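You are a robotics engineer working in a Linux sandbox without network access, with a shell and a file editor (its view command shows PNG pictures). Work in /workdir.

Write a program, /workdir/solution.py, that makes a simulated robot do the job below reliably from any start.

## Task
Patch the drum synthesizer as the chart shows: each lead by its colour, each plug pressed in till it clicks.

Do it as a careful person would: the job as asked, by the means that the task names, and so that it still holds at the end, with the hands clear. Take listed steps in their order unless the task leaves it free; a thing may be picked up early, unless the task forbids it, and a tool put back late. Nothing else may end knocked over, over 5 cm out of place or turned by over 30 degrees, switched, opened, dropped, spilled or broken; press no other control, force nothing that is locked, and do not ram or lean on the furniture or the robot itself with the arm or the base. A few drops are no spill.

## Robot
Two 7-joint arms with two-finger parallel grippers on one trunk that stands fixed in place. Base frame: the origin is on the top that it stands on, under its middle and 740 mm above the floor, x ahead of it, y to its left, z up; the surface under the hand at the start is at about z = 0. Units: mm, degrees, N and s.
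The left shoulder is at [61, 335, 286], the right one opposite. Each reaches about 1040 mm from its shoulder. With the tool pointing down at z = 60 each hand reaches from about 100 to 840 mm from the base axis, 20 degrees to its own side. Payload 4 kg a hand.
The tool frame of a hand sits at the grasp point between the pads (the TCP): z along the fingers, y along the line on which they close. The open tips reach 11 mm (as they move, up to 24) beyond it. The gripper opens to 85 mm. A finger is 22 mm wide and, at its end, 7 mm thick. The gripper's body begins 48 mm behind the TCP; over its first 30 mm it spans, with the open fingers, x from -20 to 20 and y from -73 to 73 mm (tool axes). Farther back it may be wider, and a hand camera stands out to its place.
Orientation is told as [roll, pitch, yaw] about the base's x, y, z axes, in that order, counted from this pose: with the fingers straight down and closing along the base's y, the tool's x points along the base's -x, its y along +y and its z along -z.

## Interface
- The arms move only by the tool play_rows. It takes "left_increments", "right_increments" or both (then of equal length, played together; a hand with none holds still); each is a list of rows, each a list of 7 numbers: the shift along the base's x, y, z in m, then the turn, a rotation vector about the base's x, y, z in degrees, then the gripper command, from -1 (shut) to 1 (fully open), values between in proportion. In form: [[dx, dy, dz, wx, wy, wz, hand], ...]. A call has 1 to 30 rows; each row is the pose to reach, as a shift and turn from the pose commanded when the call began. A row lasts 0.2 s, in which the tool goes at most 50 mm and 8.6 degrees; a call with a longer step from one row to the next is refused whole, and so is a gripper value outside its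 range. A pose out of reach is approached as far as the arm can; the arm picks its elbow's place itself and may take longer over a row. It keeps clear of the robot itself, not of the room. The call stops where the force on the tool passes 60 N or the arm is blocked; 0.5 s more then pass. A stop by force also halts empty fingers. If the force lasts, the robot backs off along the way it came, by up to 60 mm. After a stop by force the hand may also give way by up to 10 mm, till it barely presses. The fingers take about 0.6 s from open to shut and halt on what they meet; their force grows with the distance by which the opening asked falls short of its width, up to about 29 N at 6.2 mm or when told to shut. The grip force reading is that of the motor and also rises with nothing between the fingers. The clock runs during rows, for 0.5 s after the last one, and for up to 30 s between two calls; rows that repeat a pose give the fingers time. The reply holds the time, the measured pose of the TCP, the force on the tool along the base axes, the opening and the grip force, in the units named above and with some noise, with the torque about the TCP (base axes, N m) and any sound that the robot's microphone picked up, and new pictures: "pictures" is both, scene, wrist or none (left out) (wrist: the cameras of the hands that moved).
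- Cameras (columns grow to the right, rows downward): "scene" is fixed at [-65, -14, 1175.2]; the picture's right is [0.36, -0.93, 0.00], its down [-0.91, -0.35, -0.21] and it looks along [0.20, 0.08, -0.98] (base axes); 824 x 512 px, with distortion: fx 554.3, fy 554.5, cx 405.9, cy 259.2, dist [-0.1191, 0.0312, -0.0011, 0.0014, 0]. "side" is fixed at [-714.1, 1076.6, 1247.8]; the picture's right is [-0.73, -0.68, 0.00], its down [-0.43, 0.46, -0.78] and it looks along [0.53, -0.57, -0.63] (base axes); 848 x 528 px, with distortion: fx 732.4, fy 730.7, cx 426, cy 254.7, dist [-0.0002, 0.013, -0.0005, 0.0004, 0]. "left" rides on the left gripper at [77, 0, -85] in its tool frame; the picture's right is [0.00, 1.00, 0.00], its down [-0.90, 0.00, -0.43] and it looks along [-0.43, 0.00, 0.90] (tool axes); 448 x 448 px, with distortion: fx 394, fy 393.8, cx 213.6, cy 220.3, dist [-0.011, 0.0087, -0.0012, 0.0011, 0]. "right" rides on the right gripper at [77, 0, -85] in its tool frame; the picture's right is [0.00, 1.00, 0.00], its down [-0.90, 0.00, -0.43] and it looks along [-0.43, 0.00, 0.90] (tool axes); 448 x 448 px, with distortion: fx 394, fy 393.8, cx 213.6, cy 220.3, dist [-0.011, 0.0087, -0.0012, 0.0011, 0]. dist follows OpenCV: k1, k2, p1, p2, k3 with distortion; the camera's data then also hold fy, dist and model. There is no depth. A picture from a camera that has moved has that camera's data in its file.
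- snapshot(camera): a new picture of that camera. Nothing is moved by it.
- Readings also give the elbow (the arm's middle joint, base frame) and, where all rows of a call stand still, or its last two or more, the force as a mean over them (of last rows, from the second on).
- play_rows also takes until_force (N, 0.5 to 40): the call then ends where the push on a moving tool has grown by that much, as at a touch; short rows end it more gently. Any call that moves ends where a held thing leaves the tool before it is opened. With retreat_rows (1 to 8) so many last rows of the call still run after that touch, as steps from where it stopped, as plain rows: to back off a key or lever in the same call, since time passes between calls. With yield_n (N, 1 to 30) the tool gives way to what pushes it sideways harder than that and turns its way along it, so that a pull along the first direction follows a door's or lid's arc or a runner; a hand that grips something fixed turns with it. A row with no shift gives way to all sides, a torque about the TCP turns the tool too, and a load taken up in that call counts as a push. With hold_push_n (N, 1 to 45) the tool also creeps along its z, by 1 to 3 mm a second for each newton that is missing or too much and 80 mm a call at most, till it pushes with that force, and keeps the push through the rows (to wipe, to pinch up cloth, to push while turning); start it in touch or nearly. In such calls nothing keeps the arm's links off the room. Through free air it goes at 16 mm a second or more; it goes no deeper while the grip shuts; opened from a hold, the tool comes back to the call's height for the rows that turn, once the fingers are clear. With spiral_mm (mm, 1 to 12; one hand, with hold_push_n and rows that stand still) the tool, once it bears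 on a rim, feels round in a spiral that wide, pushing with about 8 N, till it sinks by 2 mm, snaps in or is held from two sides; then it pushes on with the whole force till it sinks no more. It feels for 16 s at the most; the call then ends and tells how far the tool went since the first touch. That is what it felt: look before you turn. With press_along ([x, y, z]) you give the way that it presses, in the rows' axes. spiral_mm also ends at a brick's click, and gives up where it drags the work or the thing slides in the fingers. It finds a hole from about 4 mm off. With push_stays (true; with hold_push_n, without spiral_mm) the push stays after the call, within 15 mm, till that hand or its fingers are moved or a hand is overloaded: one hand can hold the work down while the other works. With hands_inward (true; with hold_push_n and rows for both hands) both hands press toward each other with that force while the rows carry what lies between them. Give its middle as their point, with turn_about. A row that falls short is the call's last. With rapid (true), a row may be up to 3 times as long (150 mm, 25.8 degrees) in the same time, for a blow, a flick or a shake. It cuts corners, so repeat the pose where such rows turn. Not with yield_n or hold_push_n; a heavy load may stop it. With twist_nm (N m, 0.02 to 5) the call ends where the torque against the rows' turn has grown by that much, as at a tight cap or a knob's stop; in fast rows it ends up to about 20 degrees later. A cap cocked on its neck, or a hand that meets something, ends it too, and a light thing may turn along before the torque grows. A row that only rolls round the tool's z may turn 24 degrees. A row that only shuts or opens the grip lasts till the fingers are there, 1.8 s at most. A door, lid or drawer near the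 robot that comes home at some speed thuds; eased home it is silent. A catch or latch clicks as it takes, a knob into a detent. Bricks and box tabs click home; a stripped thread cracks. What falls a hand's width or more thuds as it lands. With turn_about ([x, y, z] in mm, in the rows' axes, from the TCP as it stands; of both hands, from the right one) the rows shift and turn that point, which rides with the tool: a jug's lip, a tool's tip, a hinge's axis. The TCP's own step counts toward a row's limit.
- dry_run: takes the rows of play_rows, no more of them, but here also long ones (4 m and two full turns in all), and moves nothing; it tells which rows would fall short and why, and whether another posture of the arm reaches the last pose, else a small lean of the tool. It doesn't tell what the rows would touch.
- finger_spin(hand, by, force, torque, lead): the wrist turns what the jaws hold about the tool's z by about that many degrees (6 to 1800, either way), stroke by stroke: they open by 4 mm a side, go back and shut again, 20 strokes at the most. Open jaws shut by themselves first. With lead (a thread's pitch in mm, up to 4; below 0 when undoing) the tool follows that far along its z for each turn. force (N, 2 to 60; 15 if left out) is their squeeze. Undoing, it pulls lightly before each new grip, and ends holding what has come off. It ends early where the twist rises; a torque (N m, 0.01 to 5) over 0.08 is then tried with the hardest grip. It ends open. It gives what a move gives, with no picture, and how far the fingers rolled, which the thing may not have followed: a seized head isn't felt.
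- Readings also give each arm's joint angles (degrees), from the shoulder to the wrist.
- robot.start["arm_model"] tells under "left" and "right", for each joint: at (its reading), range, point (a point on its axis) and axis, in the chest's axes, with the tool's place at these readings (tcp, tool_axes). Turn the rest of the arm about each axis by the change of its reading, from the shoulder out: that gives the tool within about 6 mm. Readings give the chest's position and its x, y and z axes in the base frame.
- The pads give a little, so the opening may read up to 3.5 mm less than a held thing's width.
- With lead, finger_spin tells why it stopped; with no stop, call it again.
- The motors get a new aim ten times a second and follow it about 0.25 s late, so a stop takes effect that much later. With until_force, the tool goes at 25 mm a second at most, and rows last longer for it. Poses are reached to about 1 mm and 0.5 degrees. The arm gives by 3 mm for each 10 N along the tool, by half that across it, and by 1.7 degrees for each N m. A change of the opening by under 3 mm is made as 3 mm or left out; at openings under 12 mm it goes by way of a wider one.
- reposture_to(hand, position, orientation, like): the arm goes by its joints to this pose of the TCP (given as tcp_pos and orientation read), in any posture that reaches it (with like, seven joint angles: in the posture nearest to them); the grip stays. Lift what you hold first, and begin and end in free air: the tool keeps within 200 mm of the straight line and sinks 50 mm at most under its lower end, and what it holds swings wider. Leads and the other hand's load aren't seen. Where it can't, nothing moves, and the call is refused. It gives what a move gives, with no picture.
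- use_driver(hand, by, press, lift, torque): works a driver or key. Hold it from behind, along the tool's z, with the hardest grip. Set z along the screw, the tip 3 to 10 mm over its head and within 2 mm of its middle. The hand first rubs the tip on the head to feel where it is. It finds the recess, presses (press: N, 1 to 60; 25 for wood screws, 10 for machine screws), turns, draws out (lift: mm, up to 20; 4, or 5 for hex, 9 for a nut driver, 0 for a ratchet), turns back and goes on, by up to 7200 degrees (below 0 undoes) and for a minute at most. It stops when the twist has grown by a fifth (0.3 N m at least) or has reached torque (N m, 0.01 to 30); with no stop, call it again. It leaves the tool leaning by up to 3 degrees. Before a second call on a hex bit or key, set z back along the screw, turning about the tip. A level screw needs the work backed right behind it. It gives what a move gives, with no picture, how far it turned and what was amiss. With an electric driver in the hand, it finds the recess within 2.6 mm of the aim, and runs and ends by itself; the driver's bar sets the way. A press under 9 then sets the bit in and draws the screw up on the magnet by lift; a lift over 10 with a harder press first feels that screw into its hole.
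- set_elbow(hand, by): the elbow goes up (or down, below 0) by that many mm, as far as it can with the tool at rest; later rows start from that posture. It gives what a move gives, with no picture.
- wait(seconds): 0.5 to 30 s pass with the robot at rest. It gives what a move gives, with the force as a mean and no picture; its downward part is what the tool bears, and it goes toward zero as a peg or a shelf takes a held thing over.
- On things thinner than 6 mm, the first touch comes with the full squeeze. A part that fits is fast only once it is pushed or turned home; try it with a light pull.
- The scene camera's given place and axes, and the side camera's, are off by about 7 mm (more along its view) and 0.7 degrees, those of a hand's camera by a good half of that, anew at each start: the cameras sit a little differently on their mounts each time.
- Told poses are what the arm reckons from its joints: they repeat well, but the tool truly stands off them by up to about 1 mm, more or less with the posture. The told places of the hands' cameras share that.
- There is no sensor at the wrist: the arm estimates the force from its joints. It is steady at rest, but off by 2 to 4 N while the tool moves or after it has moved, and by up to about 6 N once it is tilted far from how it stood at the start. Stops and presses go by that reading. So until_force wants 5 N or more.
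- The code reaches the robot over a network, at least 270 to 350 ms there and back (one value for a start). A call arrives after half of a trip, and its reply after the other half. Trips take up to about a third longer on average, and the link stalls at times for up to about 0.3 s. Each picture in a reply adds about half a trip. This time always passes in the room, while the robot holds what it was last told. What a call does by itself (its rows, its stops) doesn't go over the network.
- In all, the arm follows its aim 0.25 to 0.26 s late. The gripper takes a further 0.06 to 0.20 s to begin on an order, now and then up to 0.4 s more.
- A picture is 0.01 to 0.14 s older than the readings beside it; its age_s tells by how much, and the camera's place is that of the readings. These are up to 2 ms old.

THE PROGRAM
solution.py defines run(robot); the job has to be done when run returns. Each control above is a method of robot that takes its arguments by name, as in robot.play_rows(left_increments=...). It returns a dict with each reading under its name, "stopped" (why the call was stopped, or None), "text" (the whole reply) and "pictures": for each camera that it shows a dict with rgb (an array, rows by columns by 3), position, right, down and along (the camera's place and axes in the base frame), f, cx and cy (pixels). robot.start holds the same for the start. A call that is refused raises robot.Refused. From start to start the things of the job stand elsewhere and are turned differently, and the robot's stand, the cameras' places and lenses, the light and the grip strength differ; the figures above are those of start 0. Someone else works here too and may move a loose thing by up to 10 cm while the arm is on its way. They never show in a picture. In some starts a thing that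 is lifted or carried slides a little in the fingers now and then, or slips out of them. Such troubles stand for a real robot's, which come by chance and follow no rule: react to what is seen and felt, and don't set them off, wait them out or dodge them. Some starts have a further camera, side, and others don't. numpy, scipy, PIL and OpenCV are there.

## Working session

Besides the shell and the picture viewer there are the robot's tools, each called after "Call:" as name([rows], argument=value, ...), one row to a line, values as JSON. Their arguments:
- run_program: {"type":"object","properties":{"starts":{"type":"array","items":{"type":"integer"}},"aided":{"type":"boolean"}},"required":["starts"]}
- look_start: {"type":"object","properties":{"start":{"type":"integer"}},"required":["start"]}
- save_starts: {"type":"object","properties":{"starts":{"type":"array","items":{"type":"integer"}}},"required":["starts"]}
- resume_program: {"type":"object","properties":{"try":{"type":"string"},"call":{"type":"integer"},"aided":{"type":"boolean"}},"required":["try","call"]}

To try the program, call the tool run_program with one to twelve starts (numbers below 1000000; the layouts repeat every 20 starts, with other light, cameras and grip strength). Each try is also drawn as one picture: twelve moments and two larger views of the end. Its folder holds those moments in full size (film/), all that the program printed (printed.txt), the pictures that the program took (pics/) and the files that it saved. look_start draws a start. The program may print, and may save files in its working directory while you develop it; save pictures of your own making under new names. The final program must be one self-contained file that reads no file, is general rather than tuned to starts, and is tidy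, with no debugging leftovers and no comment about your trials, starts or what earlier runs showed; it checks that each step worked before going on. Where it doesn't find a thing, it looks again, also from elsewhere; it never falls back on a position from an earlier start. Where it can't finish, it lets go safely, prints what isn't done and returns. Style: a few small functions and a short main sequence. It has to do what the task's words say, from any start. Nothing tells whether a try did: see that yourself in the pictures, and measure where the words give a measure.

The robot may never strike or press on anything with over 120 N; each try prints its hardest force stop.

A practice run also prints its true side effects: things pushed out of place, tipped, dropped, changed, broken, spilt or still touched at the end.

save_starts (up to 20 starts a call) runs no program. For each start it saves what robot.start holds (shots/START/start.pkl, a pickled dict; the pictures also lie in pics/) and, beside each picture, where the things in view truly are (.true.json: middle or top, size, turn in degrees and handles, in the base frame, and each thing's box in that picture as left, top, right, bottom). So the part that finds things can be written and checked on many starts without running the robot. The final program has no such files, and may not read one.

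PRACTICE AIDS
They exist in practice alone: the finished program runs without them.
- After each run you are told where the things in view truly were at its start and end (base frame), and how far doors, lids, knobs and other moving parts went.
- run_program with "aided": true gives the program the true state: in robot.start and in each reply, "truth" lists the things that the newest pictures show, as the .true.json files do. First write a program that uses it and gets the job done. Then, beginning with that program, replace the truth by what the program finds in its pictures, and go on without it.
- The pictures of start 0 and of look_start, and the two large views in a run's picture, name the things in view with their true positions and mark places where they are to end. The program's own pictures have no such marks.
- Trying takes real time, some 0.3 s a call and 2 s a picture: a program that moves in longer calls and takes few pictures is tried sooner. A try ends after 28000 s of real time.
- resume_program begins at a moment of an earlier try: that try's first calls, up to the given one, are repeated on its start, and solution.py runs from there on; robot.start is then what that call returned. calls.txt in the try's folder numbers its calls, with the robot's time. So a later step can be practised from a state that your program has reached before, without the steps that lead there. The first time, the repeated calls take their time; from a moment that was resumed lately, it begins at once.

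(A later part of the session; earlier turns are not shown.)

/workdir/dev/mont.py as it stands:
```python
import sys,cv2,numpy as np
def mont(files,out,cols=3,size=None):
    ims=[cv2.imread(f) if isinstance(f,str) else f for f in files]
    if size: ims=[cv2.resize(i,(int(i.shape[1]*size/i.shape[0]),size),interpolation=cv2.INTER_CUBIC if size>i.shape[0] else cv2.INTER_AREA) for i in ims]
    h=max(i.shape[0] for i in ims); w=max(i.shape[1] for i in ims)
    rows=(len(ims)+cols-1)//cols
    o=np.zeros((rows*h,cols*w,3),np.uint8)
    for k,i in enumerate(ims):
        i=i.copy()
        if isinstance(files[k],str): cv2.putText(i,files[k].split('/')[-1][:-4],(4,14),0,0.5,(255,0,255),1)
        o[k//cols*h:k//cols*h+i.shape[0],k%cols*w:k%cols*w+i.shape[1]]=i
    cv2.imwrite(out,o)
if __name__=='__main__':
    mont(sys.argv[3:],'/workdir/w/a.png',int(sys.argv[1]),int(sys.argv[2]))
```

View /workdir/w/a.png

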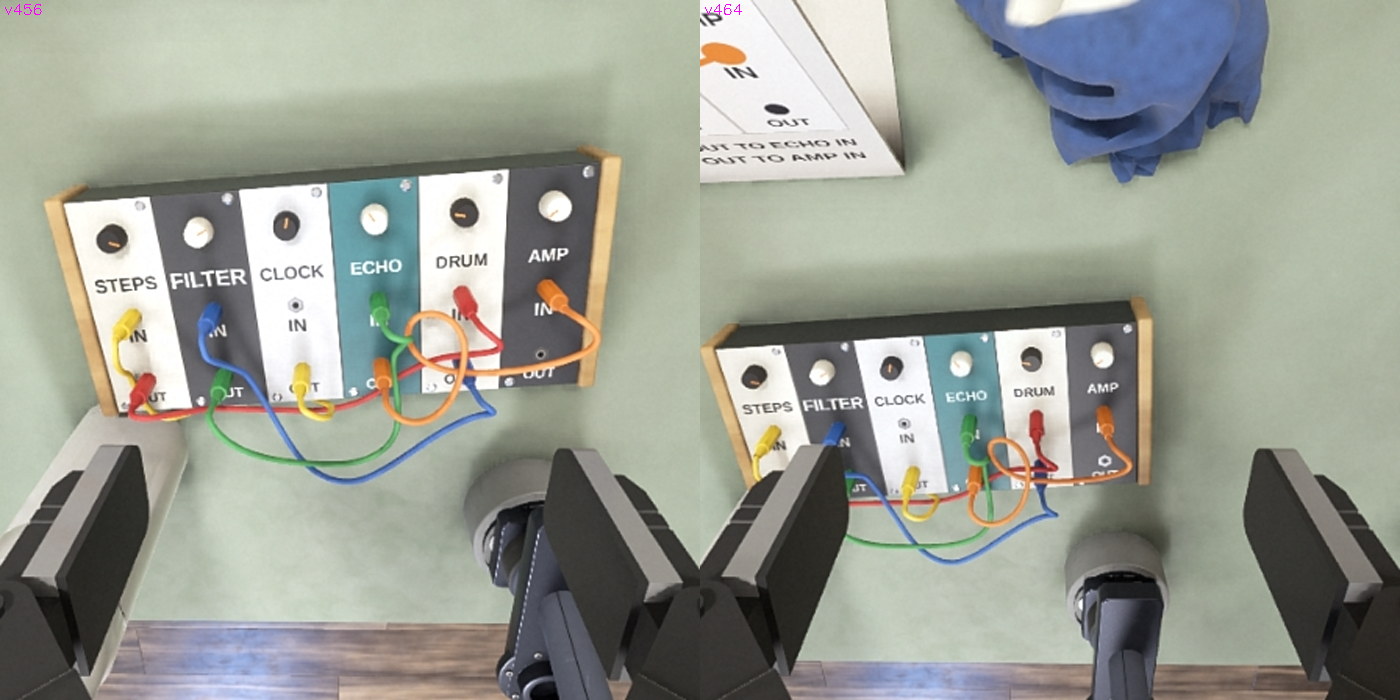

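```bash
cd /workdir && awk '/^[0-9]+ t/{n=$1} n>=172 && n<=256' runs/018_start42/log.txt | sed 's/ q\[[^]]*\]//g; s/attempt\///; s/next_step\///' | cut -c1-190
```

```text
172 t362 aim/aim/move r p[206.5, 303.7, 139.8] F[-1, 2, 0] w11.9
173 t363 aim/_logged_look/look r p[206.4, 303.7, 140.1] F[-1, 2, 0] w11.9
AIM 1 [0, 0, 0] 3 [-0.3, -0.3, 0.0]
174 t365 aim/aim/move r p[207.1, 302.8, 138.9] F[0, 0, -1] w11.9
FORCED 1 silent
175 t367 plug_in/move r p[206.9, 302.8, 106.7] F[1, 0, 1] w11.9
176 t368 press/press/move r p[206.4, 302.8, 99.3] F[1, 1, 2] w11.9
177 t372 plug_in/press/press r p[206.8, 303.1, 79.5] F[2, 2, 2] w11.9 heard: snap stopped in row 10 (right hand): it sank and bears again, or is held from two sides; the commanded pose is no
SPIRAL [-0.6, 0.2, -15.1] snap
178 t374 plug_in/clear_jack/grip r p[206.7, 303.1, 79.4] F[2, 2, 1] w21.6
179 t376 clear_jack/grip_standing/move r p[206.4, 303.0, 83.7] F[-1, 2, -1] w21.6
180 t378 clear_jack/grip_standing/grip r p[206.3, 303.2, 83.6] F[0, 2, 0] w11.6
181 t380 plug_in/clear_jack r p[205.9, 302.7, 98.7] F[0, 0, 0] w11.6 heard: pop
182 t382 plug_in/clear_jack/move r p[207.0, 302.7, 97.4] F[0, 0, 3] w11.6
183 t388 plug_in/clear_jack r p[226.4, 300.8, 96.3] F[0, -4, 7] w11.6
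184 t390 plug_in/clear_jack r p[226.8, 302.5, 98.7] F[-1, -2, 0] w11.6
185 t392 press/press/move r p[207.0, 303.4, 99.9] F[1, 0, -1] w11.6
186 t404 plug_in/press/press r p[200.4, 303.5, 91.1] F[0, 1, 0] w11.6 stopped in row 10 (right hand): it sank and bears again, or is held from two sides; the commanded pose is now the measur
SPIRAL [-7.1, 0.3, -3.5] None
187 t405 press/press/move r p[206.8, 302.7, 98.3] F[0, -1, 1] w11.6
188 t423 plug_in/press/press r p[198.9, 303.4, 91.1] F[7, 2, 10] w11.6
SPIRAL [-8.1, -0.1, -3.6] None
189 t426 plug_in r p[192.5, 300.8, 143.5] F[1, -1, 1] w11.9
TROUBLE next_step red the plug did not click
190 t-1 patch_lead/side
191 t428 carry_second/move r p[256.5, 193.1, 219.1] F[-1, 0, 2] w11.6
192 t430 carry_second/_logged_look/look r p[256.5, 193.1, 219.3] F[-2, 0, 2] w11.6
PANEL 8 [-1.6, -0.6, 0.0] 0.58
193 t432 aim/aim/move r p[203.7, 302.3, 184.3] F[0, 0, 2] w11.6
194 t434 aim/aim/move r p[203.8, 303.1, 140.3] F[0, 0, 0] w11.6
195 t435 aim/_logged_look/look r p[203.8, 303.1, 140.4] F[0, 1, 0] w11.6
AIM 1 [0, 0, 0] 3 [-0.5, -0.4, 0.0]
196 t436 aim/aim/move r p[204.1, 301.7, 139.9] F[0, 0, 0] w11.6
197 t438 plug_in/move r p[203.0, 302.2, 106.3] F[1, 1, 0] w11.6
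198 t440 press/press/move r p[202.7, 302.8, 98.9] F[1, 0, 0] w11.6
199 t458 plug_in/press/press r p[200.2, 305.8, 94.2] F[-1, -2, 6] w11.6
SPIRAL [-3.4, 3.5, -0.5] None
200 t459 press/press/move r p[203.4, 302.4, 94.3] F[0, 1, 2] w11.6
201 t476 plug_in/press/press r p[200.9, 297.3, 93.7] F[4, -2, 9] w11.6
SPIRAL [-1.9, -4.5, -1.1] None
202 t478 press/press/move r p[198.5, 301.1, 93.9] F[2, -1, 2] w11.6
TROUBLE next_step red the right arm fell short: None
203 t-1 patch_lead/side
204 t481 carry_second/move r p[254.5, 192.7, 219.1] F[0, 0, 1] w11.6
205 t482 carry_second/_logged_look/look r p[254.4, 192.9, 218.8] F[0, 0, 0] w11.6
PANEL 8 [0.1, -0.4, 0.0] 0.06
206 t484 aim/aim/move r p[203.1, 302.6, 184.4] F[-1, 0, 1] w11.6
207 t486 aim/aim/move r p[204.6, 301.7, 139.8] F[2, -1, 1] w11.6
208 t487 aim/_logged_look/look r p[204.4, 301.7, 140.0] F[2, -1, 1] w11.6
AIM 1 [0, 0, 0] 3 [-0.4, -0.2, 0.0]
209 t489 aim/aim/move r p[203.1, 302.3, 140.0] F[1, -1, 1] w11.6
210 t491 plug_in/move r p[203.4, 302.3, 106.3] F[1, 0, 2] w11.6
211 t492 press/press/move r p[203.3, 301.4, 99.3] F[0, 0, 1] w11.6
212 t510 plug_in/press/press r p[199.7, 304.4, 93.4] F[-2, -4, 9] w11.6
SPIRAL [-3.8, 2.5, -1.3] None
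213 t511 press/press/move r p[203.7, 302.1, 93.3] F[1, 2, 1] w11.6
214 t529 plug_in/press/press r p[201.2, 297.1, 93.0] F[3, -2, 10] w11.6
SPIRAL [-1.5, -4.6, -1.8] None
215 t530 press/press/move r p[199.2, 300.8, 92.9] F[0, -1, 3] w11.6
TROUBLE next_step red the right arm fell short: None
216 t-1 patch_lead/side
217 t533 carry_second/move r p[254.1, 192.7, 219.1] F[1, 1, 0] w11.6
218 t535 carry_second/_logged_look/look r p[254.0, 192.6, 218.6] F[0, 2, 0] w11.6
PANEL 8 [0.0, 0.2, 0.0] -0.04
219 t537 aim/aim/move r p[204.0, 302.1, 184.3] F[1, 1, 1] w11.6
220 t538 aim/aim/move r p[203.9, 302.5, 140.6] F[0, 2, 1] w11.6
221 t540 aim/_logged_look/look r p[203.7, 302.5, 140.6] F[0, 2, 1] w11.6
AIM 1 [0, 0, 0] 3 [-0.7, -0.3, 0.0]
222 t541 aim/aim/move r p[203.5, 302.4, 138.9] F[2, -1, 0] w11.6
223 t543 plug_in/move r p[202.9, 302.1, 107.4] F[1, -1, 1] w11.6
224 t545 press/press/move r p[202.8, 302.1, 98.5] F[1, -1, 1] w11.6
225 t563 plug_in/press/press r p[200.2, 303.5, 91.9] F[2, -5, 10] w11.6
SPIRAL [-2.9, 1.1, -2.8] None
226 t564 press/press/move r p[201.4, 303.0, 92.8] F[1, -1, -1] w11.6
TROUBLE next_step red the right arm fell short: None
227 t-1 patch_lead/side
228 t567 carry_second/move r p[253.6, 192.0, 219.9] F[0, 1, -1] w11.6
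229 t569 carry_second/_logged_look/look r p[253.7, 191.9, 219.9] F[0, 1, -1] w11.6
PANEL 8 [-0.3, 0.1, 0.0] 0.06
230 t571 aim/aim/move r p[203.3, 302.6, 183.7] F[0, 2, -1] w11.6
231 t573 aim/aim/move r p[203.8, 302.2, 140.5] F[0, 0, 0] w11.6
232 t574 aim/_logged_look/look r p[203.6, 302.2, 140.7] F[1, 0, 0] w11.6
AIM 1 [0, 0, 0] 3 [-0.3, -0.3, 0.0]
233 t576 aim/aim/move r p[203.7, 302.1, 139.4] F[2, 1, 1] w11.6
234 t578 plug_in/move r p[202.9, 301.8, 106.7] F[0, 0, -1] w11.6
235 t579 press/press/move r p[203.0, 302.0, 98.5] F[2, 0, 0] w11.6
236 t597 plug_in/press/press r p[200.2, 306.3, 91.3] F[-1, -2, 8] w11.6
SPIRAL [-3.0, 4.5, -3.4] None
237 t599 press/press/move r p[205.8, 301.2, 93.3] F[2, 2, -1] w11.6
TROUBLE next_step red the right arm fell short: None
238 t-1 patch_lead/side
239 t602 carry_second/move r p[253.7, 192.0, 220.3] F[2, 1, -2] w11.6
240 t603 carry_second/_logged_look/look r p[253.6, 192.3, 219.9] F[1, 1, -2] w11.6
PANEL 8 [0.4, 0.2, 0.0] 0.01
241 t605 aim/aim/move r p[204.0, 302.1, 184.2] F[-1, 1, -1] w11.6
242 t607 aim/aim/move r p[203.9, 303.2, 140.6] F[1, -1, 1] w11.6
243 t608 aim/_logged_look/look r p[203.7, 303.1, 140.6] F[1, -1, 1] w11.6
AIM 1 [0, 0, 0] 3 [-0.6, -0.4, 0.0]
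244 t610 aim/aim/move r p[203.2, 302.3, 139.7] F[0, 2, -1] w11.6
245 t611 plug_in/move r p[203.7, 301.6, 105.7] F[0, 0, 1] w11.6
246 t613 press/press/move r p[203.1, 303.0, 98.9] F[1, 0, -2] w11.6
247 t631 plug_in/press/press r p[199.8, 305.9, 90.7] F[0, -3, 8] w11.6
SPIRAL [-3.2, 3.7, -4.1] None
248 t632 press/press/move r p[204.7, 302.3, 93.3] F[0, 0, -1] w11.6
249 t642 plug_in/press/press r p[198.2, 298.6, 79.1] F[0, 0, 2] w11.9 stopped in row 10 (right hand): it sank and bears again, or is held from two sides; the commanded pose is now the measur
SPIRAL [-0.7, -3.8, -15.9] None
250 t646 plug_in/press/press r p[197.4, 298.7, 78.6] F[0, 0, 3] w11.9 stopped in row 15 (right hand): the force on the tool changed by as much as was asked; the commanded pose now lies on th
PUSH [-1.0, -3.4, -16.4] None
251 t648 plug_in/clear_jack/grip r p[197.4, 298.5, 78.2] F[0, 0, 4] w21.6
252 t650 clear_jack/grip_standing/move r p[203.5, 302.9, 83.1] F[0, 0, -1] w21.6
253 t651 clear_jack/grip_standing/grip r p[203.5, 303.0, 83.3] F[0, 1, 1] w2.7
254 t654 clear_jack/grip_standing/grip r p[203.5, 303.0, 83.2] F[0, 1, 1] w25.7
TROUBLE next_step red the right hand missed the standing plug
255 t-1 patch_lead/side
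256 t656 <genexpr>/look_from/park r p[223.9, 302.2, 180.6] F[-1, 1, 0] w25.7
```

```bash
cd /workdir && awk '/^[0-9]+ t/{n=$1} (n>=419 && n<=454)' runs/018_start43/log.txt | sed 's/ q\[[^]]*\]//g; s/attempt\///; s/next_step\///' | cut -c1-250
```

```text
419 t871 aim/_logged_look/look r p[239.6, -97.6, 139.6] F[0, 0, 0] w11.6
AIM 10 [0, 0, 0] 2 [0.1, -0.0, 0.0]
420 t872 aim/aim/move r p[239.7, -97.7, 139.5] F[-2, -2, 0] w11.6
FORCED 10 silent
421 t874 plug_in/move r p[238.5, -96.8, 107.1] F[0, -1, 0] w11.6
422 t876 press/press/move r p[239.3, -97.7, 99.0] F[1, 0, 1] w11.6
423 t880 plug_in/press/press r p[239.5, -97.4, 80.3] F[-1, -2, 0] w11.6 heard: snap stopped in row 10 (right hand): it sank and bears again, or is held from two sides; the commanded pose is now the measured one
SPIRAL [-0.2, -0.2, -14.4] snap
424 t882 plug_in/clear_jack/grip r p[239.6, -97.4, 80.2] F[0, -2, 0] w21.6
425 t884 clear_jack/grip_standing/move r p[239.4, -97.7, 83.9] F[-1, -2, 0] w21.6
426 t886 clear_jack/grip_standing/grip r p[239.4, -97.7, 83.8] F[0, -1, -1] w11.6
427 t888 plug_in/clear_jack r p[239.3, -97.1, 98.7] F[-1, -1, 0] w11.6 heard: pop
428 t889 plug_in/clear_jack/move r p[238.8, -98.1, 96.1] F[-1, -2, 1] w11.6
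429 t896 plug_in/clear_jack r p[258.7, -98.0, 94.8] F[0, -2, 2] w12.0
430 t897 plug_in/clear_jack r p[259.6, -97.3, 99.1] F[-2, 0, -1] w12.0
431 t899 press/press/move r p[239.1, -97.9, 99.1] F[0, 0, 0] w12.0
432 t917 plug_in/press/press r p[235.5, -103.4, 94.0] F[1, -2, 9] w12.0
SPIRAL [-3.4, -6.2, -0.8] None
433 t918 press/press/move r p[237.1, -98.2, 96.0] F[-1, -1, -1] w12.0
434 t936 plug_in/press/press r p[235.8, -104.7, 93.9] F[4, 0, 8] w11.6
SPIRAL [-3.1, -7.1, -0.9] None
435 t938 plug_in r p[233.2, -105.8, 150.6] F[-2, -1, 1] w11.6
TROUBLE next_step orange the plug did not click
436 t-1 patch_lead/side
437 t941 bring_over l p[340.5, 39.9, 318.6] F[-1, 2, 0] w3.2 r p[308.9, -97.5, 344.7] F[-2, -1, 1] w11.6
438 t942 bring_over/_logged_look/look r p[308.9, -97.6, 344.5] F[-2, -1, 1] w11.6
PANEL 4 [-0.0, -0.2, 0.0] -0.01
439 t944 bring_over l p[340.8, 39.1, 308.5] F[-1, 1, 3] w3.2 r p[238.9, -97.7, 324.2] F[0, -1, 0] w11.6
440 t946 bring_over l p[340.6, 39.3, 189.2] F[-1, 4, 1] w3.2 r p[238.4, -97.2, 205.3] F[-1, -1, 2] w11.6
441 t948 aim/aim/move r p[239.5, -98.1, 184.5] F[-1, 0, 0] w11.6
442 t949 aim/aim/move r p[239.0, -97.1, 140.1] F[0, -1, 0] w11.6
443 t950 aim/_logged_look/look r p[239.1, -97.1, 140.1] F[0, -1, 0] w11.6
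AIM 10 [0, 0, 0] 2 [-0.4, 0.2, 0.0]
444 t952 aim/aim/move r p[239.0, -96.7, 138.7] F[0, 0, 1] w11.6
445 t954 plug_in/move r p[238.7, -97.9, 107.0] F[0, -1, 0] w11.6
446 t955 press/press/move r p[238.6, -97.6, 99.0] F[0, -1, 1] w11.6
447 t973 plug_in/press/press r p[237.8, -94.1, 93.2] F[-4, -3, 8] w11.6
SPIRAL [-1.0, 3.4, -1.5] None
448 t974 press/press/move r p[239.6, -96.6, 96.2] F[1, -3, 0] w11.6
449 t992 plug_in/press/press r p[236.9, -101.4, 92.3] F[3, -1, 8] w11.6
SPIRAL [-1.0, -4.1, -2.5] None
450 t993 press/press/move r p[235.6, -98.0, 96.1] F[-1, -1, 0] w11.6
451 t1011 plug_in/press/press r p[234.2, -103.8, 91.8] F[2, -1, 9] w11.6
SPIRAL [-4.3, -6.3, -2.9] None
452 t1014 plug_in r p[231.4, -105.1, 149.1] F[-1, -3, 0] w11.6
TROUBLE next_step orange the plug did not click
453 t-1 patch_lead/side
454 t1016 bring_over l p[340.1, 39.6, 318.6] F[0, 3, 2] w3.2 r p[309.0, -97.6, 344.6] F[0, -1, 0] w11.6
```

```bash
cd /workdir && cat runs/01[4-8]*/log.txt | grep -o 'heard: [a-z, ]*' | sed 's/ stopped.*//; s/stopped.*//' | sort | uniq -c; awk '/^[0-9]+ t/{n=$1} (n>=324 && n<=360)' runs/018_start42/log.txt | sed 's/ q\[[^]]*\]//g; s/attempt\///; s/next_step\///' | cut -c1-170; python3 dev/mont.py 3 330 runs/018_start42/s255.png runs/018_start42/s335.png runs/018_start42/s402.png runs/018_start43/s487.png runs/018_start43/s651.png runs/018_start43/s665.png runs/018_start63/s630.png runs/018_start63/s665.png runs/018_start63/s679.png; ls runs/018_start43/s*.png runs/018_start63/s*.png | sed 's/.*start//' | tr '\n' ' '
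```

```text
     12 heard: pop
    285 heard: snap
     30 heard: snap stops so far
     22 heard: thud
      2 heard: thud, thud
324 t815 carry_second/_logged_look/look r p[254.9, 192.9, 219.8] F[1, 0, 0] w11.9
PANEL 8 [-0.4, -0.1, 0.0] -0.03
325 t817 aim/aim/move r p[203.8, 302.5, 184.9] F[0, 0, 0] w11.9
326 t818 aim/aim/move r p[204.3, 302.2, 140.3] F[1, -1, 0] w11.9
327 t820 aim/_logged_look/look r p[203.9, 302.2, 140.1] F[2, 0, 0] w11.9
AIM 1 [0, 0, 0] 3 [-0.5, -0.3, 0.0]
328 t821 aim/aim/move r p[203.0, 302.4, 138.9] F[1, 0, 0] w11.9
329 t823 plug_in/move r p[203.4, 302.2, 107.0] F[0, 2, 0] w11.9
330 t825 press/press/move r p[203.0, 301.9, 98.6] F[0, 1, -1] w11.9
331 t829 plug_in/press/press r p[204.3, 302.8, 83.9] F[2, -1, 1] w11.9 stopped in row 10 (right hand): it sank and bears again, or is held from two sides; the commanded p
SPIRAL [0.4, 0.1, -10.8] None
332 t833 plug_in/press/press r p[204.9, 303.1, 79.8] F[0, -13, 32] w11.9
PUSH [0.8, 0.4, -14.8] None
333 t836 plug_in/clear_jack/grip r p[204.9, 302.8, 80.3] F[0, 0, -2] w21.6
334 t837 clear_jack/grip_standing/move r p[204.2, 305.0, 75.9] F[0, -3, 21] w22.4
TROUBLE next_step red the right arm fell short: None
335 t-1 patch_lead/side
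336 t840 <genexpr>/look_from/park r p[221.8, 301.7, 159.3] F[1, 0, 0] w21.6
337 t846 <genexpr>/look_from/park r p[221.2, 299.1, 298.8] F[0, 1, -1] w21.6
338 t851 look_from/park/travel r p[539.5, -380.3, 449.8] F[0, 4, -1] w21.6
339 t856 <genexpr>/look_from/travel r p[309.4, 79.8, 330.0] F[0, 1, -1] w21.6
340 t858 <genexpr>/look_from/grip r p[309.8, 79.7, 330.1] F[0, 1, -1] w85.3
341 t859 look_from/_logged_look/look r p[309.8, 79.7, 330.1] F[0, 1, -1] w85.3
PANEL 7 [0.6, 0.0, 0.0] -0.07
342 t862 pull_out/move r p[269.7, 82.9, 221.0] F[1, 0, 0] w26.5
343 t864 pull_out/move r p[241.4, 81.6, 120.4] F[2, 3, 1] w26.5
344 t866 pull_out/pull_hard/grip r p[241.3, 81.4, 120.1] F[2, 2, 1] w22.4
345 t867 pull_out/pull_hard/grip l p[380.0, 480.3, 380.1] F[0, -1, 0] w0.0
346 t873 pull_out/pull_hard/travel l p[327.4, 281.6, 267.0] F[1, 0, 0] w0.0
347 t875 pull_out/pull_hard/move l p[270.5, 190.7, 114.4] F[1, -1, -1] w0.0
348 t877 pull_out/pull_hard/move l p[258.8, 172.0, 82.0] F[1, -1, 0] w0.0
349 t879 pull_hard/grip_standing/move r p[224.6, 82.5, 80.2] F[0, 2, 1] w22.4
350 t881 pull_hard/grip_standing/grip r p[224.7, 82.6, 80.4] F[0, 1, 0] w11.9
351 t884 pull_out/pull_hard l p[259.0, 172.5, 75.6] F[2, -2, 39] w0.0
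352 t890 pull_out/pull_hard r p[224.7, 82.8, 125.2] F[0, 1, 1] w11.9 heard: pop
353 t892 pull_out/pull_hard l p[258.8, 171.4, 114.2] F[1, -1, -3] w0.0
354 t894 pull_hard/park/grip l p[258.8, 171.5, 114.0] F[1, -1, -3] w24.0
355 t896 pull_out/pull_hard/park l p[289.4, 220.5, 196.1] F[0, -3, -2] w24.0
356 t899 pull_out/pull_hard/park l p[289.5, 220.3, 300.0] F[0, -2, -3] w24.0
357 t904 pull_hard/park/travel l p[379.6, 479.7, 379.6] F[0, -2, 0] w24.0
358 t907 hang_lead/move r p[224.6, 82.4, 400.7] F[-1, 0, -2] w11.9
359 t908 hang_lead/move r p[281.9, 44.6, 436.0] F[-2, 2, -1] w0.0 heard: thud stopped in row 3 (right hand): the held thing left the tool; the commanded pose is now the m
TROUBLE next_step red the right arm fell short: stopped in row 3 (right hand): the held thing left the tool; the commanded pose is now the measured one
360 t-1 patch_lead/side
43/s435.png 43/s452.png 43/s469.png 43/s486.png 43/s566.png 43/s605.png 43/s620.png 43/s650.png 43/s657.png 43/s664.png 43/s671.png 43/s678.png 43/s682.png 43/s689.png 43/s696.png 43/s737.png 43/s767.png 43/s816.png 43/s833.png 43/s846.png 43/s859.png 43/s871.png 43/s883.png 43/s895.png 43/s907.png 63/s454.png 63/s542.png 63/s581.png 63/s620.png 63/s629.png 63/s664.png 63/s671.png 63/s678.png 63/s685.png 63/s692.png 63/s696.png 63/s703.png 63/s710.png 63/s736.png 63/s769.png 63/s784.png 63/s817.png 63/s850.png 63/s883.png 63/s916.png 63/s949.png [ WARN:0@0.009] global loadsave.cpp:275 findDecoder imread_('runs/018_start42/s255.png'): can't open/read file: check file path/integrity
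[ WARN:0@0.009] global loadsave.cpp:275 findDecoder imread_('runs/018_start42/s335.png'): can't open/read file: check file path/integrity
[ WARN:0@0.009] global loadsave.cpp:275 findDecoder imread_('runs/018_start42/s402.png'): can't open/read file: check file path/integrity
[ WARN:0@0.009] global loadsave.cpp:275 findDecoder imread_('runs/018_start43/s487.png'): can't open/read file: check file path/integrity
[ WARN:0@0.009] global loadsave.cpp:275 findDecoder imread_('runs/018_start43/s651.png'): can't open/read file: check file path/integrity
[ WARN:0@0.009] global loadsave.cpp:275 findDecoder imread_('runs/018_start43/s665.png'): can't open/read file: check file path/integrity
[ WARN:0@0.009] global loadsave.cpp:275 findDecoder imread_('runs/018_start63/s630.png'): can't open/read file: check file path/integrity
[ WARN:0@0.009] global loadsave.cpp:275 findDecoder imread_('runs/018_start63/s665.png'): can't open/read file: check file path/integrity
[ WARN:0@0.009] global loadsave.cpp:275 findDecoder imread_('runs/018_start63/s679.png'): can't open/read file: check file path/integrity
Traceback (most recent call last):
  File "/workdir/dev/mont.py", line 14, in <module>
    mont(sys.argv[3:],'/workdir/w/a.png',int(sys.argv[1]),int(sys.argv[2]))
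    ~~~~^^^^^^^^^^^^^^^^^^^^^^^^^^^^^^^^^^^^^^^^^^^^^^^^^^^^^^^^^^^^^^^^^^^
  File "/workdir/dev/mont.py", line 4, in mont
    if size: ims=[cv2.resize(i,(int(i.shape[1]*size/i.shape[0]),size),interpolation=cv2.INTER_CUBIC if size>i.shape[0] else cv2.INTER_AREA) for i in ims]
                                    ^^^^^^^
AttributeError: 'NoneType' object has no attribute 'shape'
```

```bash
cd /workdir && python3 dev/mont.py 3 330 runs/018_start42/s254.png runs/018_start42/s334.png runs/018_start42/s401.png runs/018_start43/s486.png runs/018_start43/s650.png runs/018_start43/s664.png runs/018_start63/s629.png runs/018_start63/s664.png runs/018_start63/s678.png
```

```text
(no output)
```

View /workdir/w/a.png

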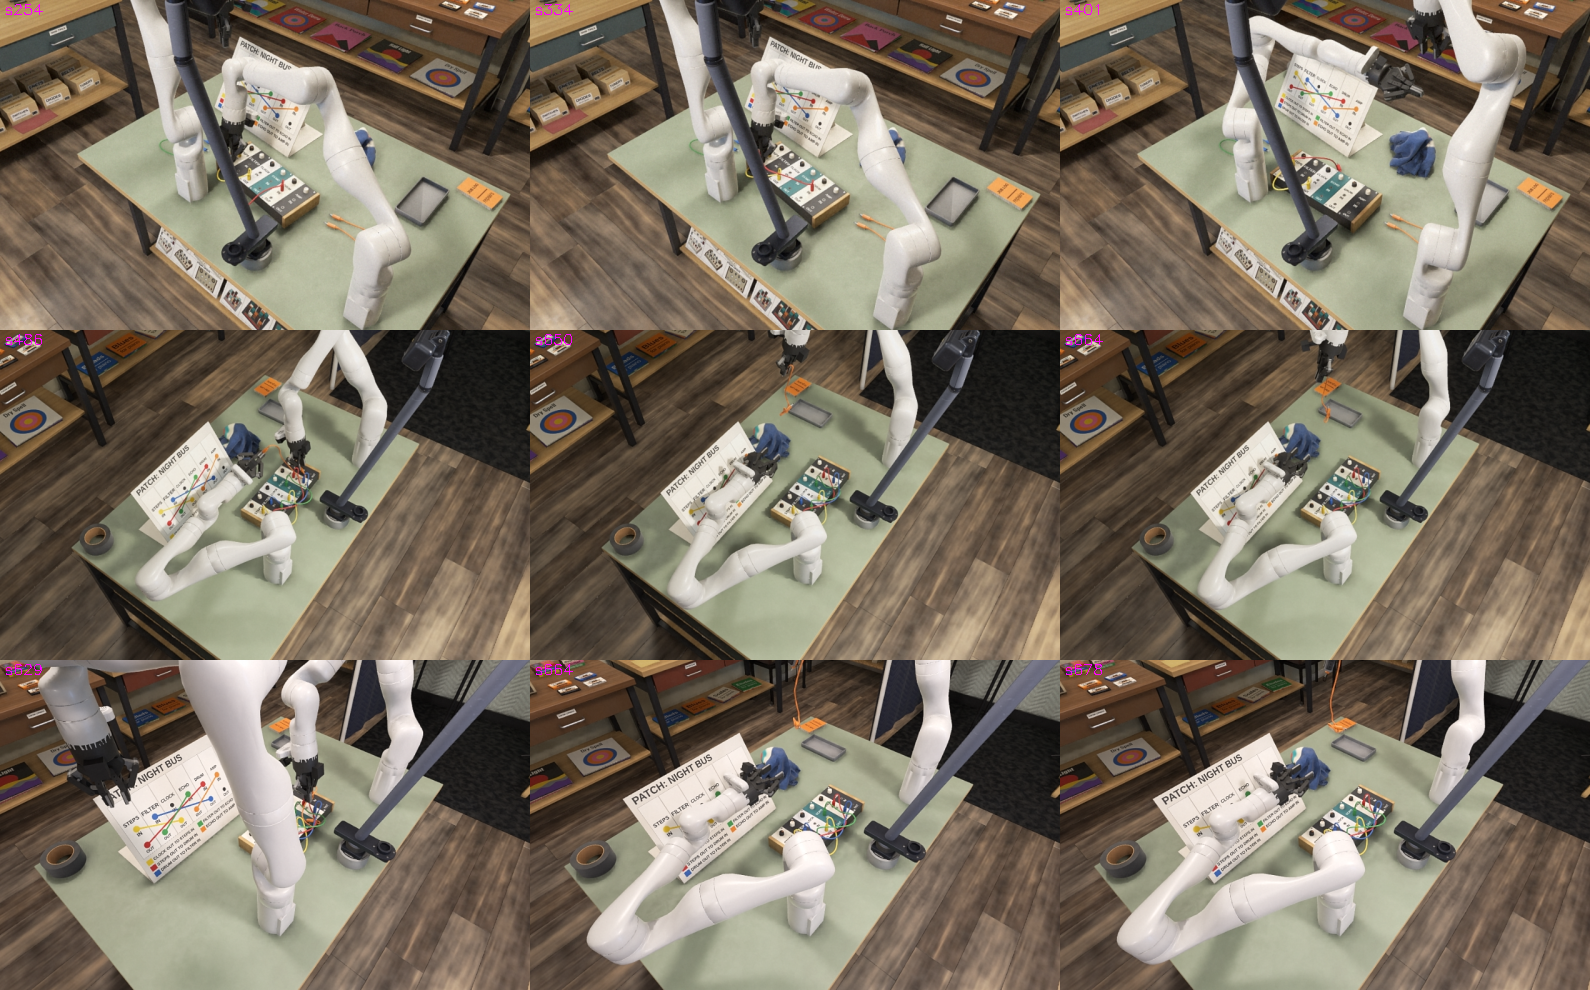

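```bash
cd /workdir && f(){ awk -v a=$2 -v b=$3 '/^[0-9]+ t/{n=$1} (n>=a && n<=b)' runs/$1/log.txt | sed 's/ q\[[^]]*\]//g; s/attempt\///; s/next_step\///; s/plug_in\///; s/stopped in.*/STOP/' | cut -c1-130; }; f 018_start43 548 566; echo; f 018_start63 516 541; echo; f 018_start43 361 374; python3 dev/mont.py 3 448 runs/018_start43/v548.png runs/018_start43/v572.png runs/018_start43/v611.png runs/018_start63/v516.png runs/018_start63/v548.png runs/018_start63/v587.png 2>&1 | tail -1; ls runs/018_start43/v5[3-9]*.png runs/018_start43/v6[01]*.png runs/018_start63/v5[0-9]*.png | sed 's/.*start//' | tr '\n' ' '
```

```text
548 t1249 aim/aim/move r p[189.0, 9.9, 139.3] F[0, -1, 1] w12.0
549 t1251 aim/_logged_look/look r p[189.2, 10.0, 139.6] F[0, -1, 1] w12.0
AIM 7 [0, 0, 0] 3 [0.3, 0.6, 0.0]
550 t1252 aim/aim/move r p[189.2, 9.9, 139.5] F[0, -1, 0] w12.0
FORCED 7 light
551 t1254 move r p[189.6, 10.0, 107.1] F[0, -1, 1] w12.0
552 t1256 press/move r p[190.2, 10.1, 99.2] F[0, 0, 2] w12.0
553 t1257 press r p[190.1, 10.4, 99.2] F[1, -2, 2] w12.0 STOP
554 t1258 press/press/move r p[189.8, 10.0, 99.1] F[-2, 0, 4] w12.0
555 t1275 press/press r p[195.2, 13.1, 90.6] F[-4, 0, 8] w12.0
SPIRAL [5.6, 3.1, -4.1] None
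556 t1277 press/press/move r p[190.4, 8.8, 96.3] F[0, 0, 1] w12.0
557 t1295 press/press r p[185.5, 12.0, 86.2] F[0, -4, 10] w12.0
SPIRAL [-3.4, 1.6, -8.6] None
558 t1298 press/press r p[184.7, 13.3, 80.1] F[0, -1, 5] w11.6 STOP
PUSH [-4.5, 3.2, -14.7] None
559 t1301 clear_jack/grip r p[185.3, 12.9, 80.8] F[0, 0, 2] w21.6
560 t1302 clear_jack/grip_standing/move r p[189.2, 10.9, 82.0] F[-2, 2, 1] w21.6
561 t1304 clear_jack/grip_standing/grip r p[189.3, 10.9, 82.2] F[-2, 2, 1] w11.6
562 t1307 clear_jack r p[189.2, 11.1, 96.6] F[0, -1, 0] w11.6
563 t1308 clear_jack/move r p[189.6, 10.2, 96.6] F[0, 1, 0] w11.6
564 t1314 clear_jack r p[209.7, 9.8, 94.6] F[-2, -2, 1] w11.6
565 t1316 clear_jack r p[209.6, 9.7, 99.8] F[-1, 0, -1] w11.6
566 t1318 plug_in r p[209.7, 9.5, 160.0] F[-1, -1, 0] w11.6
TROUBLE next_step orange the plug did not click

516 t1122 aim/aim/move r p[191.7, 8.4, 140.1] F[-2, 2, 0] w11.6
517 t1123 aim/_logged_look/look r p[191.8, 8.5, 140.3] F[-2, 2, 0] w11.6
AIM 7 [0, 0, 0] 2 [-0.3, 1.1, 0.0]
518 t1124 aim/aim/move r p[190.8, 8.0, 139.1] F[-1, 1, 0] w11.6
FORCED 7 light
519 t1126 move r p[190.5, 8.7, 107.1] F[-1, 1, 2] w11.6
520 t1128 press/move r p[190.7, 9.3, 99.0] F[0, 1, 2] w11.6
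521 t1130 press r p[191.2, 9.9, 93.1] F[0, 1, 2] w11.6 STOP
522 t1131 press/press/move r p[190.3, 8.7, 99.0] F[-1, 1, 0] w11.6
523 t1141 press/press r p[193.3, 7.7, 80.3] F[0, 1, 6] w11.6 STOP
SPIRAL [2.0, -0.2, -14.4] None
524 t1144 press/press r p[193.4, 7.8, 79.4] F[-1, 1, 7] w12.0 STOP
PUSH [2.0, -0.3, -15.2] None
525 t1146 clear_jack/grip r p[193.3, 7.3, 79.7] F[-2, 0, 0] w22.0
526 t1148 clear_jack/grip_standing/move r p[191.1, 10.2, 81.7] F[0, 1, -1] w22.0
527 t1150 clear_jack/grip_standing/grip r p[190.8, 9.0, 81.8] F[0, 0, 0] w11.6
528 t1152 clear_jack r p[191.1, 9.2, 96.5] F[-2, 2, 0] w11.6
529 t1154 clear_jack/move r p[191.1, 8.8, 95.1] F[-1, 0, 0] w11.6
530 t1160 clear_jack r p[210.8, 9.0, 94.1] F[-1, -1, -2] w11.6
531 t1161 clear_jack r p[211.0, 9.0, 99.2] F[-1, 2, -1] w11.6
532 t1164 press/press/move r p[190.4, 9.1, 98.4] F[1, 1, 0] w11.6
533 t1176 press/press r p[187.5, 8.5, 80.7] F[-1, 2, 2] w11.6 STOP
SPIRAL [-3.2, 0.4, -14.0] None
534 t1179 press/press r p[188.0, 8.6, 80.3] F[-1, 0, 6] w11.6 STOP
PUSH [-2.6, 0.5, -14.4] None
535 t1182 clear_jack/grip r p[188.3, 8.3, 80.4] F[0, 0, 0] w22.4
536 t1183 clear_jack/grip_standing/move r p[189.7, 8.7, 81.6] F[-1, 1, 0] w22.4
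537 t1185 clear_jack/grip_standing/grip r p[189.7, 9.1, 81.7] F[0, 2, 0] w11.6
538 t1188 clear_jack r p[189.9, 8.9, 96.8] F[0, 0, -2] w11.6
539 t1189 clear_jack/move r p[191.2, 9.1, 95.4] F[-1, 0, 0] w11.6
540 t1195 clear_jack r p[210.9, 9.2, 94.3] F[-2, 1, 0] w11.6
541 t1197 clear_jack r p[210.3, 8.8, 98.9] F[0, 0, 1] w11.6

361 t759 aim/aim/move r p[188.3, 117.5, 139.6] F[-2, 0, -1] w12.0
FORCED 3 light
362 t761 move r p[188.1, 117.6, 106.8] F[0, -1, 1] w12.0
363 t763 press/move r p[187.8, 117.3, 98.2] F[-2, 0, 1] w12.0
364 t765 press r p[188.7, 117.6, 90.2] F[0, 0, 1] w12.0 STOP
365 t767 press/press/move r p[187.6, 117.9, 99.7] F[-2, 0, 0] w12.0
366 t771 press/press r p[188.4, 118.1, 81.8] F[-1, -2, 0] w12.0 heard: snap STOP
SPIRAL [-0.1, 0.1, -12.9] snap
367 t773 grip r p[188.5, 118.2, 82.2] F[-1, -1, 0] w25.6
368 t775 plug_in r p[203.7, 118.4, 121.6] F[-1, -1, 0] w25.6
369 t777 plug_in r p[233.3, 118.2, 222.3] F[-1, 0, 0] w25.6
370 t779 find_lead/look_from/park r p[254.0, 119.1, 319.7] F[0, -1, 1] w25.6
371 t783 look_from/park/travel r p[540.1, -380.6, 450.3] F[0, 0, 1] w25.6
372 t789 find_lead/look_from/travel l p[289.6, -170.6, 300.0] F[0, 0, 2] w23.9
373 t791 find_lead/look_from/grip l p[289.9, -170.4, 299.9] F[0, 1, 2] w85.3
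374 t792 look_from/_logged_look/look l p[289.9, -170.4, 299.9] F[0, 1, 2] w85.3
AttributeError: 'NoneType' object has no attribute 'shape'
43/v535.png 43/v546.png 43/v549.png 43/v569.png 43/v572.png 43/v608.png 43/v611.png 63/v503.png 63/v514.png 63/v517.png 63/v545.png 63/v548.png 63/v584.png 63/v587.png 
```

```bash
cd /workdir && python3 dev/mont.py 3 520 runs/018_start43/v549.png runs/018_start43/v572.png runs/018_start43/v611.png runs/018_start63/v517.png runs/018_start63/v548.png runs/018_start63/v587.png
```

```text
(no output)
```

View /workdir/w/a.png

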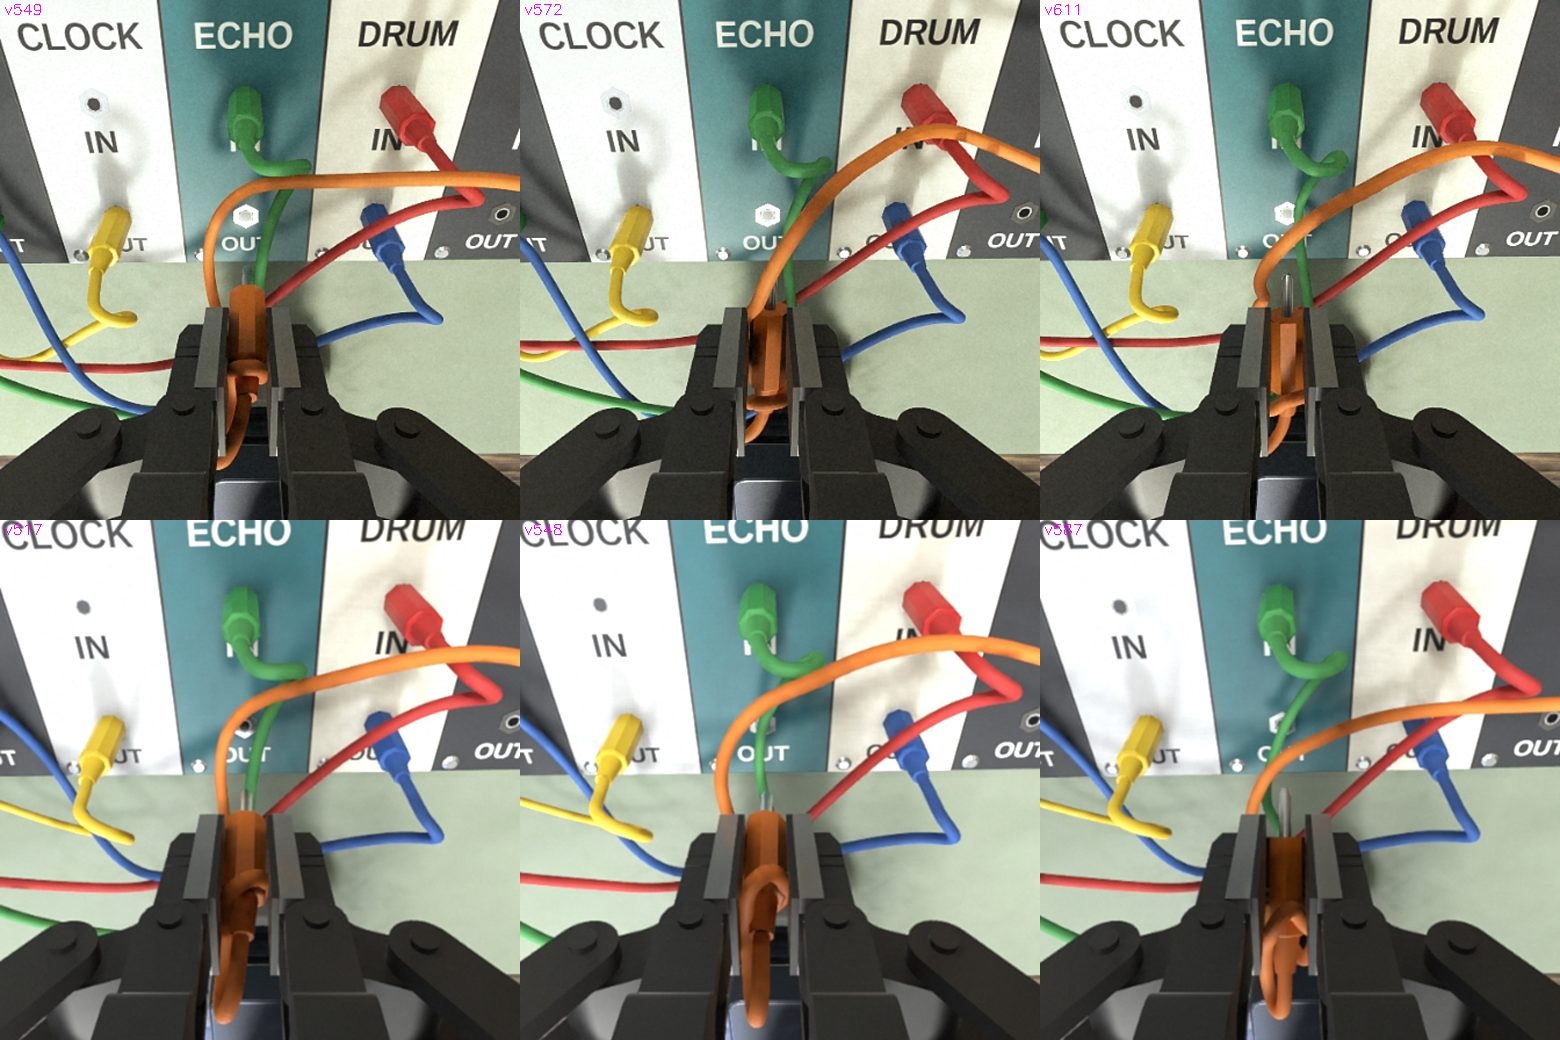

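```bash
cd /workdir && grep -E '^(33[1-4]) t' runs/018_start42/log.txt | cut -c1-420; grep -E '^(33[1-4])\b' runs/018_start42/calls.txt | cut -c1-300; echo; grep -h -B1 '^PUSH' runs/01[3-7]*/log.txt | grep -v '^--' | sed 's/ q\[[^]]*\]//g; s/attempt\///; s/next_step\///; s/plug_in\///; s/(right hand): the force on the tool changed by as much as was asked.*/UF/' | cut -c1-150 | paste - - | cut -c1-200 | head -40
```

```text
331 t829 plug_in/press/press r p[204.3, 302.8, 83.9] F[2, -1, 1] w11.9 q[60, 66, -35, 46, 20, 77, -83] stopped in row 10 (right hand): it sank and bears again, or is held from two sides; the commanded pose is now the measured one
332 t833 plug_in/press/press r p[204.9, 303.1, 79.8] F[0, -13, 32] w11.9 q[60, 66, -35, 45, 20, 77, -83]
333 t836 plug_in/clear_jack/grip r p[204.9, 302.8, 80.3] F[0, 0, -2] w21.6 q[60, 66, -35, 46, 19, 77, -82]
334 t837 clear_jack/grip_standing/move r p[204.2, 305.0, 75.9] F[0, -3, 21] w22.4 q[61, 65, -34, 48, 20, 74, -84]
331 829.0 s play_rows
332 832.8 s play_rows
333 835.5 s play_rows
334 836.8 s play_rows

68 t155 next_step/plug_in r p[217.5, 78.1, 76.1] F[0, -2, 1] w11.9 heard: snap stopped in row 14 UF	PUSH [0.2, -0.4, -16.5] snap
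466 t1015 next_step/plug_in r p[265.7, -58.6, 77.0] F[0, 0, -3] w12.0 heard: snap stopped in row 12 UF	PUSH [-1.1, 0.3, -15.1] snap
491 t1069 next_step/plug_in r p[212.1, 47.5, 79.3] F[1, -2, 1] w11.6 stopped in row 11 UF	PUSH [-0.1, -0.4, -13.1] None
503 t1095 next_step/plug_in r p[212.5, 48.2, 78.4] F[0, 0, 4] w11.6 stopped in row 10 UF	PUSH [-0.1, -0.1, -13.9] None
515 t1122 next_step/plug_in r p[212.9, 48.5, 78.1] F[0, -1, 2] w11.6 stopped in row 10 UF	PUSH [0.1, -0.4, -14.1] None
527 t1147 next_step/plug_in r p[212.3, 48.5, 77.5] F[0, 1, 2] w11.6 stopped in row 9 UF	PUSH [-0.1, -0.2, -14.8] None
539 t1183 next_step/plug_in r p[212.1, 49.2, 77.9] F[1, -1, 1] w11.6 stopped in row 11 UF	PUSH [0.2, -0.5, -14.5] None
551 t1208 next_step/plug_in r p[212.4, 48.6, 77.6] F[0, 0, 2] w11.6 stopped in row 10 UF	PUSH [-0.3, -0.3, -14.7] None
177 t386 next_step/plug_in r p[154.3, 288.2, 77.9] F[-2, -14, 34] w12.0 heard: snap	PUSH [-0.7, 1.3, -14.3] snap
94 t210 next_step/plug_in r p[207.2, 200.7, 77.6] F[-1, -3, 2] w11.9 heard: snap stopped in row 15 UF	PUSH [-0.6, 0.6, -14.8] snap
92 t208 next_step/plug_in r p[199.8, 174.6, 76.3] F[3, 0, -1] w11.5 heard: snap stops so far: 1, the hardest at 60 N stopped in row 13 (right hand): t	PUSH [-0.2, 0.3, -18.3] snap
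465 t994 next_step/plug_in r p[193.4, 7.6, 79.4] F[0, -1, 3] w12.0 heard: snap stops so far: 1, the hardest at 60 N stopped in row 12 UF	PUSH [-0.9, -1.0, -15.2] snap
242 t539 next_step/plug_in r p[264.7, -5.3, 76.6] F[1, 0, 1] w12.0 heard: snap stopped in row 15 UF	PUSH [3.2, 0.3, -18.1] snap
242 t534 next_step/plug_in r p[207.1, 188.2, 79.1] F[-1, -1, 1] w12.2 heard: snap stopped in row 14 UF	PUSH [-0.8, 0.5, -15.5] snap
348 t798 next_step/plug_in r p[200.7, -27.3, 76.6] F[-1, 0, 0] w12.2 heard: snap stopped in row 13 UF	PUSH [0.9, -0.0, -18.0] snap
175 t364 next_step/plug_in r p[207.2, 244.7, 79.8] F[1, -2, 4] w11.9 stopped in row 15 UF	PUSH [-0.2, 0.2, -14.8] None
190 t393 next_step/plug_in r p[205.6, 244.6, 79.2] F[1, -1, 3] w11.9 stopped in row 15 UF	PUSH [-0.4, 0.2, -15.4] None
205 t425 next_step/plug_in r p[206.2, 244.2, 77.7] F[1, -1, 2] w11.9 stopped in row 14 UF	PUSH [-0.5, 0.2, -16.8] None
633 t1371 next_step/plug_in r p[197.1, 255.6, 80.3] F[0, -2, 4] w11.6 stopped in row 15 UF	PUSH [-0.5, 0.4, -14.3] None
648 t1401 next_step/plug_in r p[195.6, 255.3, 80.2] F[0, -2, 4] w11.6 stopped in row 15 UF	PUSH [-0.6, 0.1, -14.5] None
663 t1431 next_step/plug_in r p[195.3, 255.0, 80.2] F[1, -1, 3] w11.6 stopped in row 14 UF	PUSH [-0.8, 0.1, -14.4] None
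678 t1462 next_step/plug_in r p[195.0, 254.3, 80.1] F[0, -1, 3] w11.6 stopped in row 14 UF	PUSH [-0.8, 0.1, -14.4] None
693 t1492 next_step/plug_in r p[193.2, 254.8, 80.4] F[2, -1, 2] w11.6 stopped in row 14 UF	PUSH [-0.3, -0.1, -14.3] None
708 t1526 next_step/plug_in r p[193.4, 252.6, 77.7] F[0, -1, 1] w11.6 heard: snap stopped in row 15 UF	PUSH [-0.4, 0.5, -16.9] snap
68 t160 next_step/plug_in r p[214.8, 108.5, 76.6] F[0, -1, 1] w12.1 heard: snap stops so far: 1, the hardest at 60 N stopped in row 13 (right hand): t	PUSH [0.0, 0.5, -17.9] snap
95 t220 next_step/plug_in r p[266.3, 214.7, 76.8] F[-1, -10, 30] w12.1 heard: snap stops so far: 1, the hardest at 60 N	PUSH [0.5, 0.8, -17.8] snap
175 t370 next_step/plug_in r p[220.5, 237.8, 79.4] F[-4, -13, 33] w12.1 heard: snap	PUSH [1.6, 0.1, -15.3] snap
365 t794 next_step/plug_in r p[211.8, 185.7, 77.4] F[-2, -12, 34] w12.1 heard: snap	PUSH [1.4, -0.1, -17.2] snap
445 t978 press/press r p[192.2, 43.8, 76.4] F[0, -1, 1] w11.5 stopped in row 14 UF	PUSH [-0.9, 0.2, -18.2] None
362 t796 press/press r p[231.7, 136.3, 78.6] F[0, -1, 0] w11.8 heard: snap stopped in row 15 UF	PUSH [-1.9, 0.6, -16.1] snap
470 t1028 press/press r p[185.0, 141.4, 77.8] F[0, 2, 0] w11.8 heard: snap stopped in row 13 UF	PUSH [-0.6, 0.9, -16.9] snap
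92 t207 press/press r p[237.4, 170.6, 76.5] F[0, 0, -1] w11.8 heard: snap stops so far: 1, the hardest at 60 N stopped in row 13 (right hand): the for	PUSH [1.5, 0.6, -18.2] snap
258 t535 press/press r p[225.4, -73.4, 76.1] F[-1, -1, 2] w11.9 heard: snap stopped in row 12 UF	PUSH [-0.4, 0.1, -18.5] snap
388 t835 press/press r p[201.9, 88.0, 79.0] F[0, 0, 1] w11.9 heard: snap stopped in row 13 UF	PUSH [0.7, -0.4, -15.7] snap
472 t1020 press/press r p[218.2, -19.3, 80.3] F[0, 0, 0] w11.5 heard: snap stopped in row 12 UF	PUSH [-1.9, -0.8, -14.0] snap
263 t567 press/press r p[250.1, 260.2, 80.8] F[1, -12, 31] w11.5 heard: snap	PUSH [0.1, -0.2, -13.8] snap
445 t946 press/press r p[224.5, 34.5, 81.4] F[2, 0, 6] w12.0 heard: snap stopped in row 12 UF	PUSH [-0.3, -0.2, -13.3] snap
235 t496 press/press r p[213.4, 15.0, 76.4] F[0, 0, 2] w12.0 heard: snap stopped in row 14 UF	PUSH [-0.7, 0.1, -18.4] snap
175 t362 press/press r p[191.8, 205.4, 78.2] F[1, -1, 3] w12.0 heard: snap stopped in row 15 UF	PUSH [0.9, 0.3, -16.5] snap
341 t738 press/press r p[240.4, 44.3, 76.0] F[0, -1, 2] w12.0 heard: snap stopped in row 13 UF	PUSH [-0.6, 0.3, -18.7] snap
```

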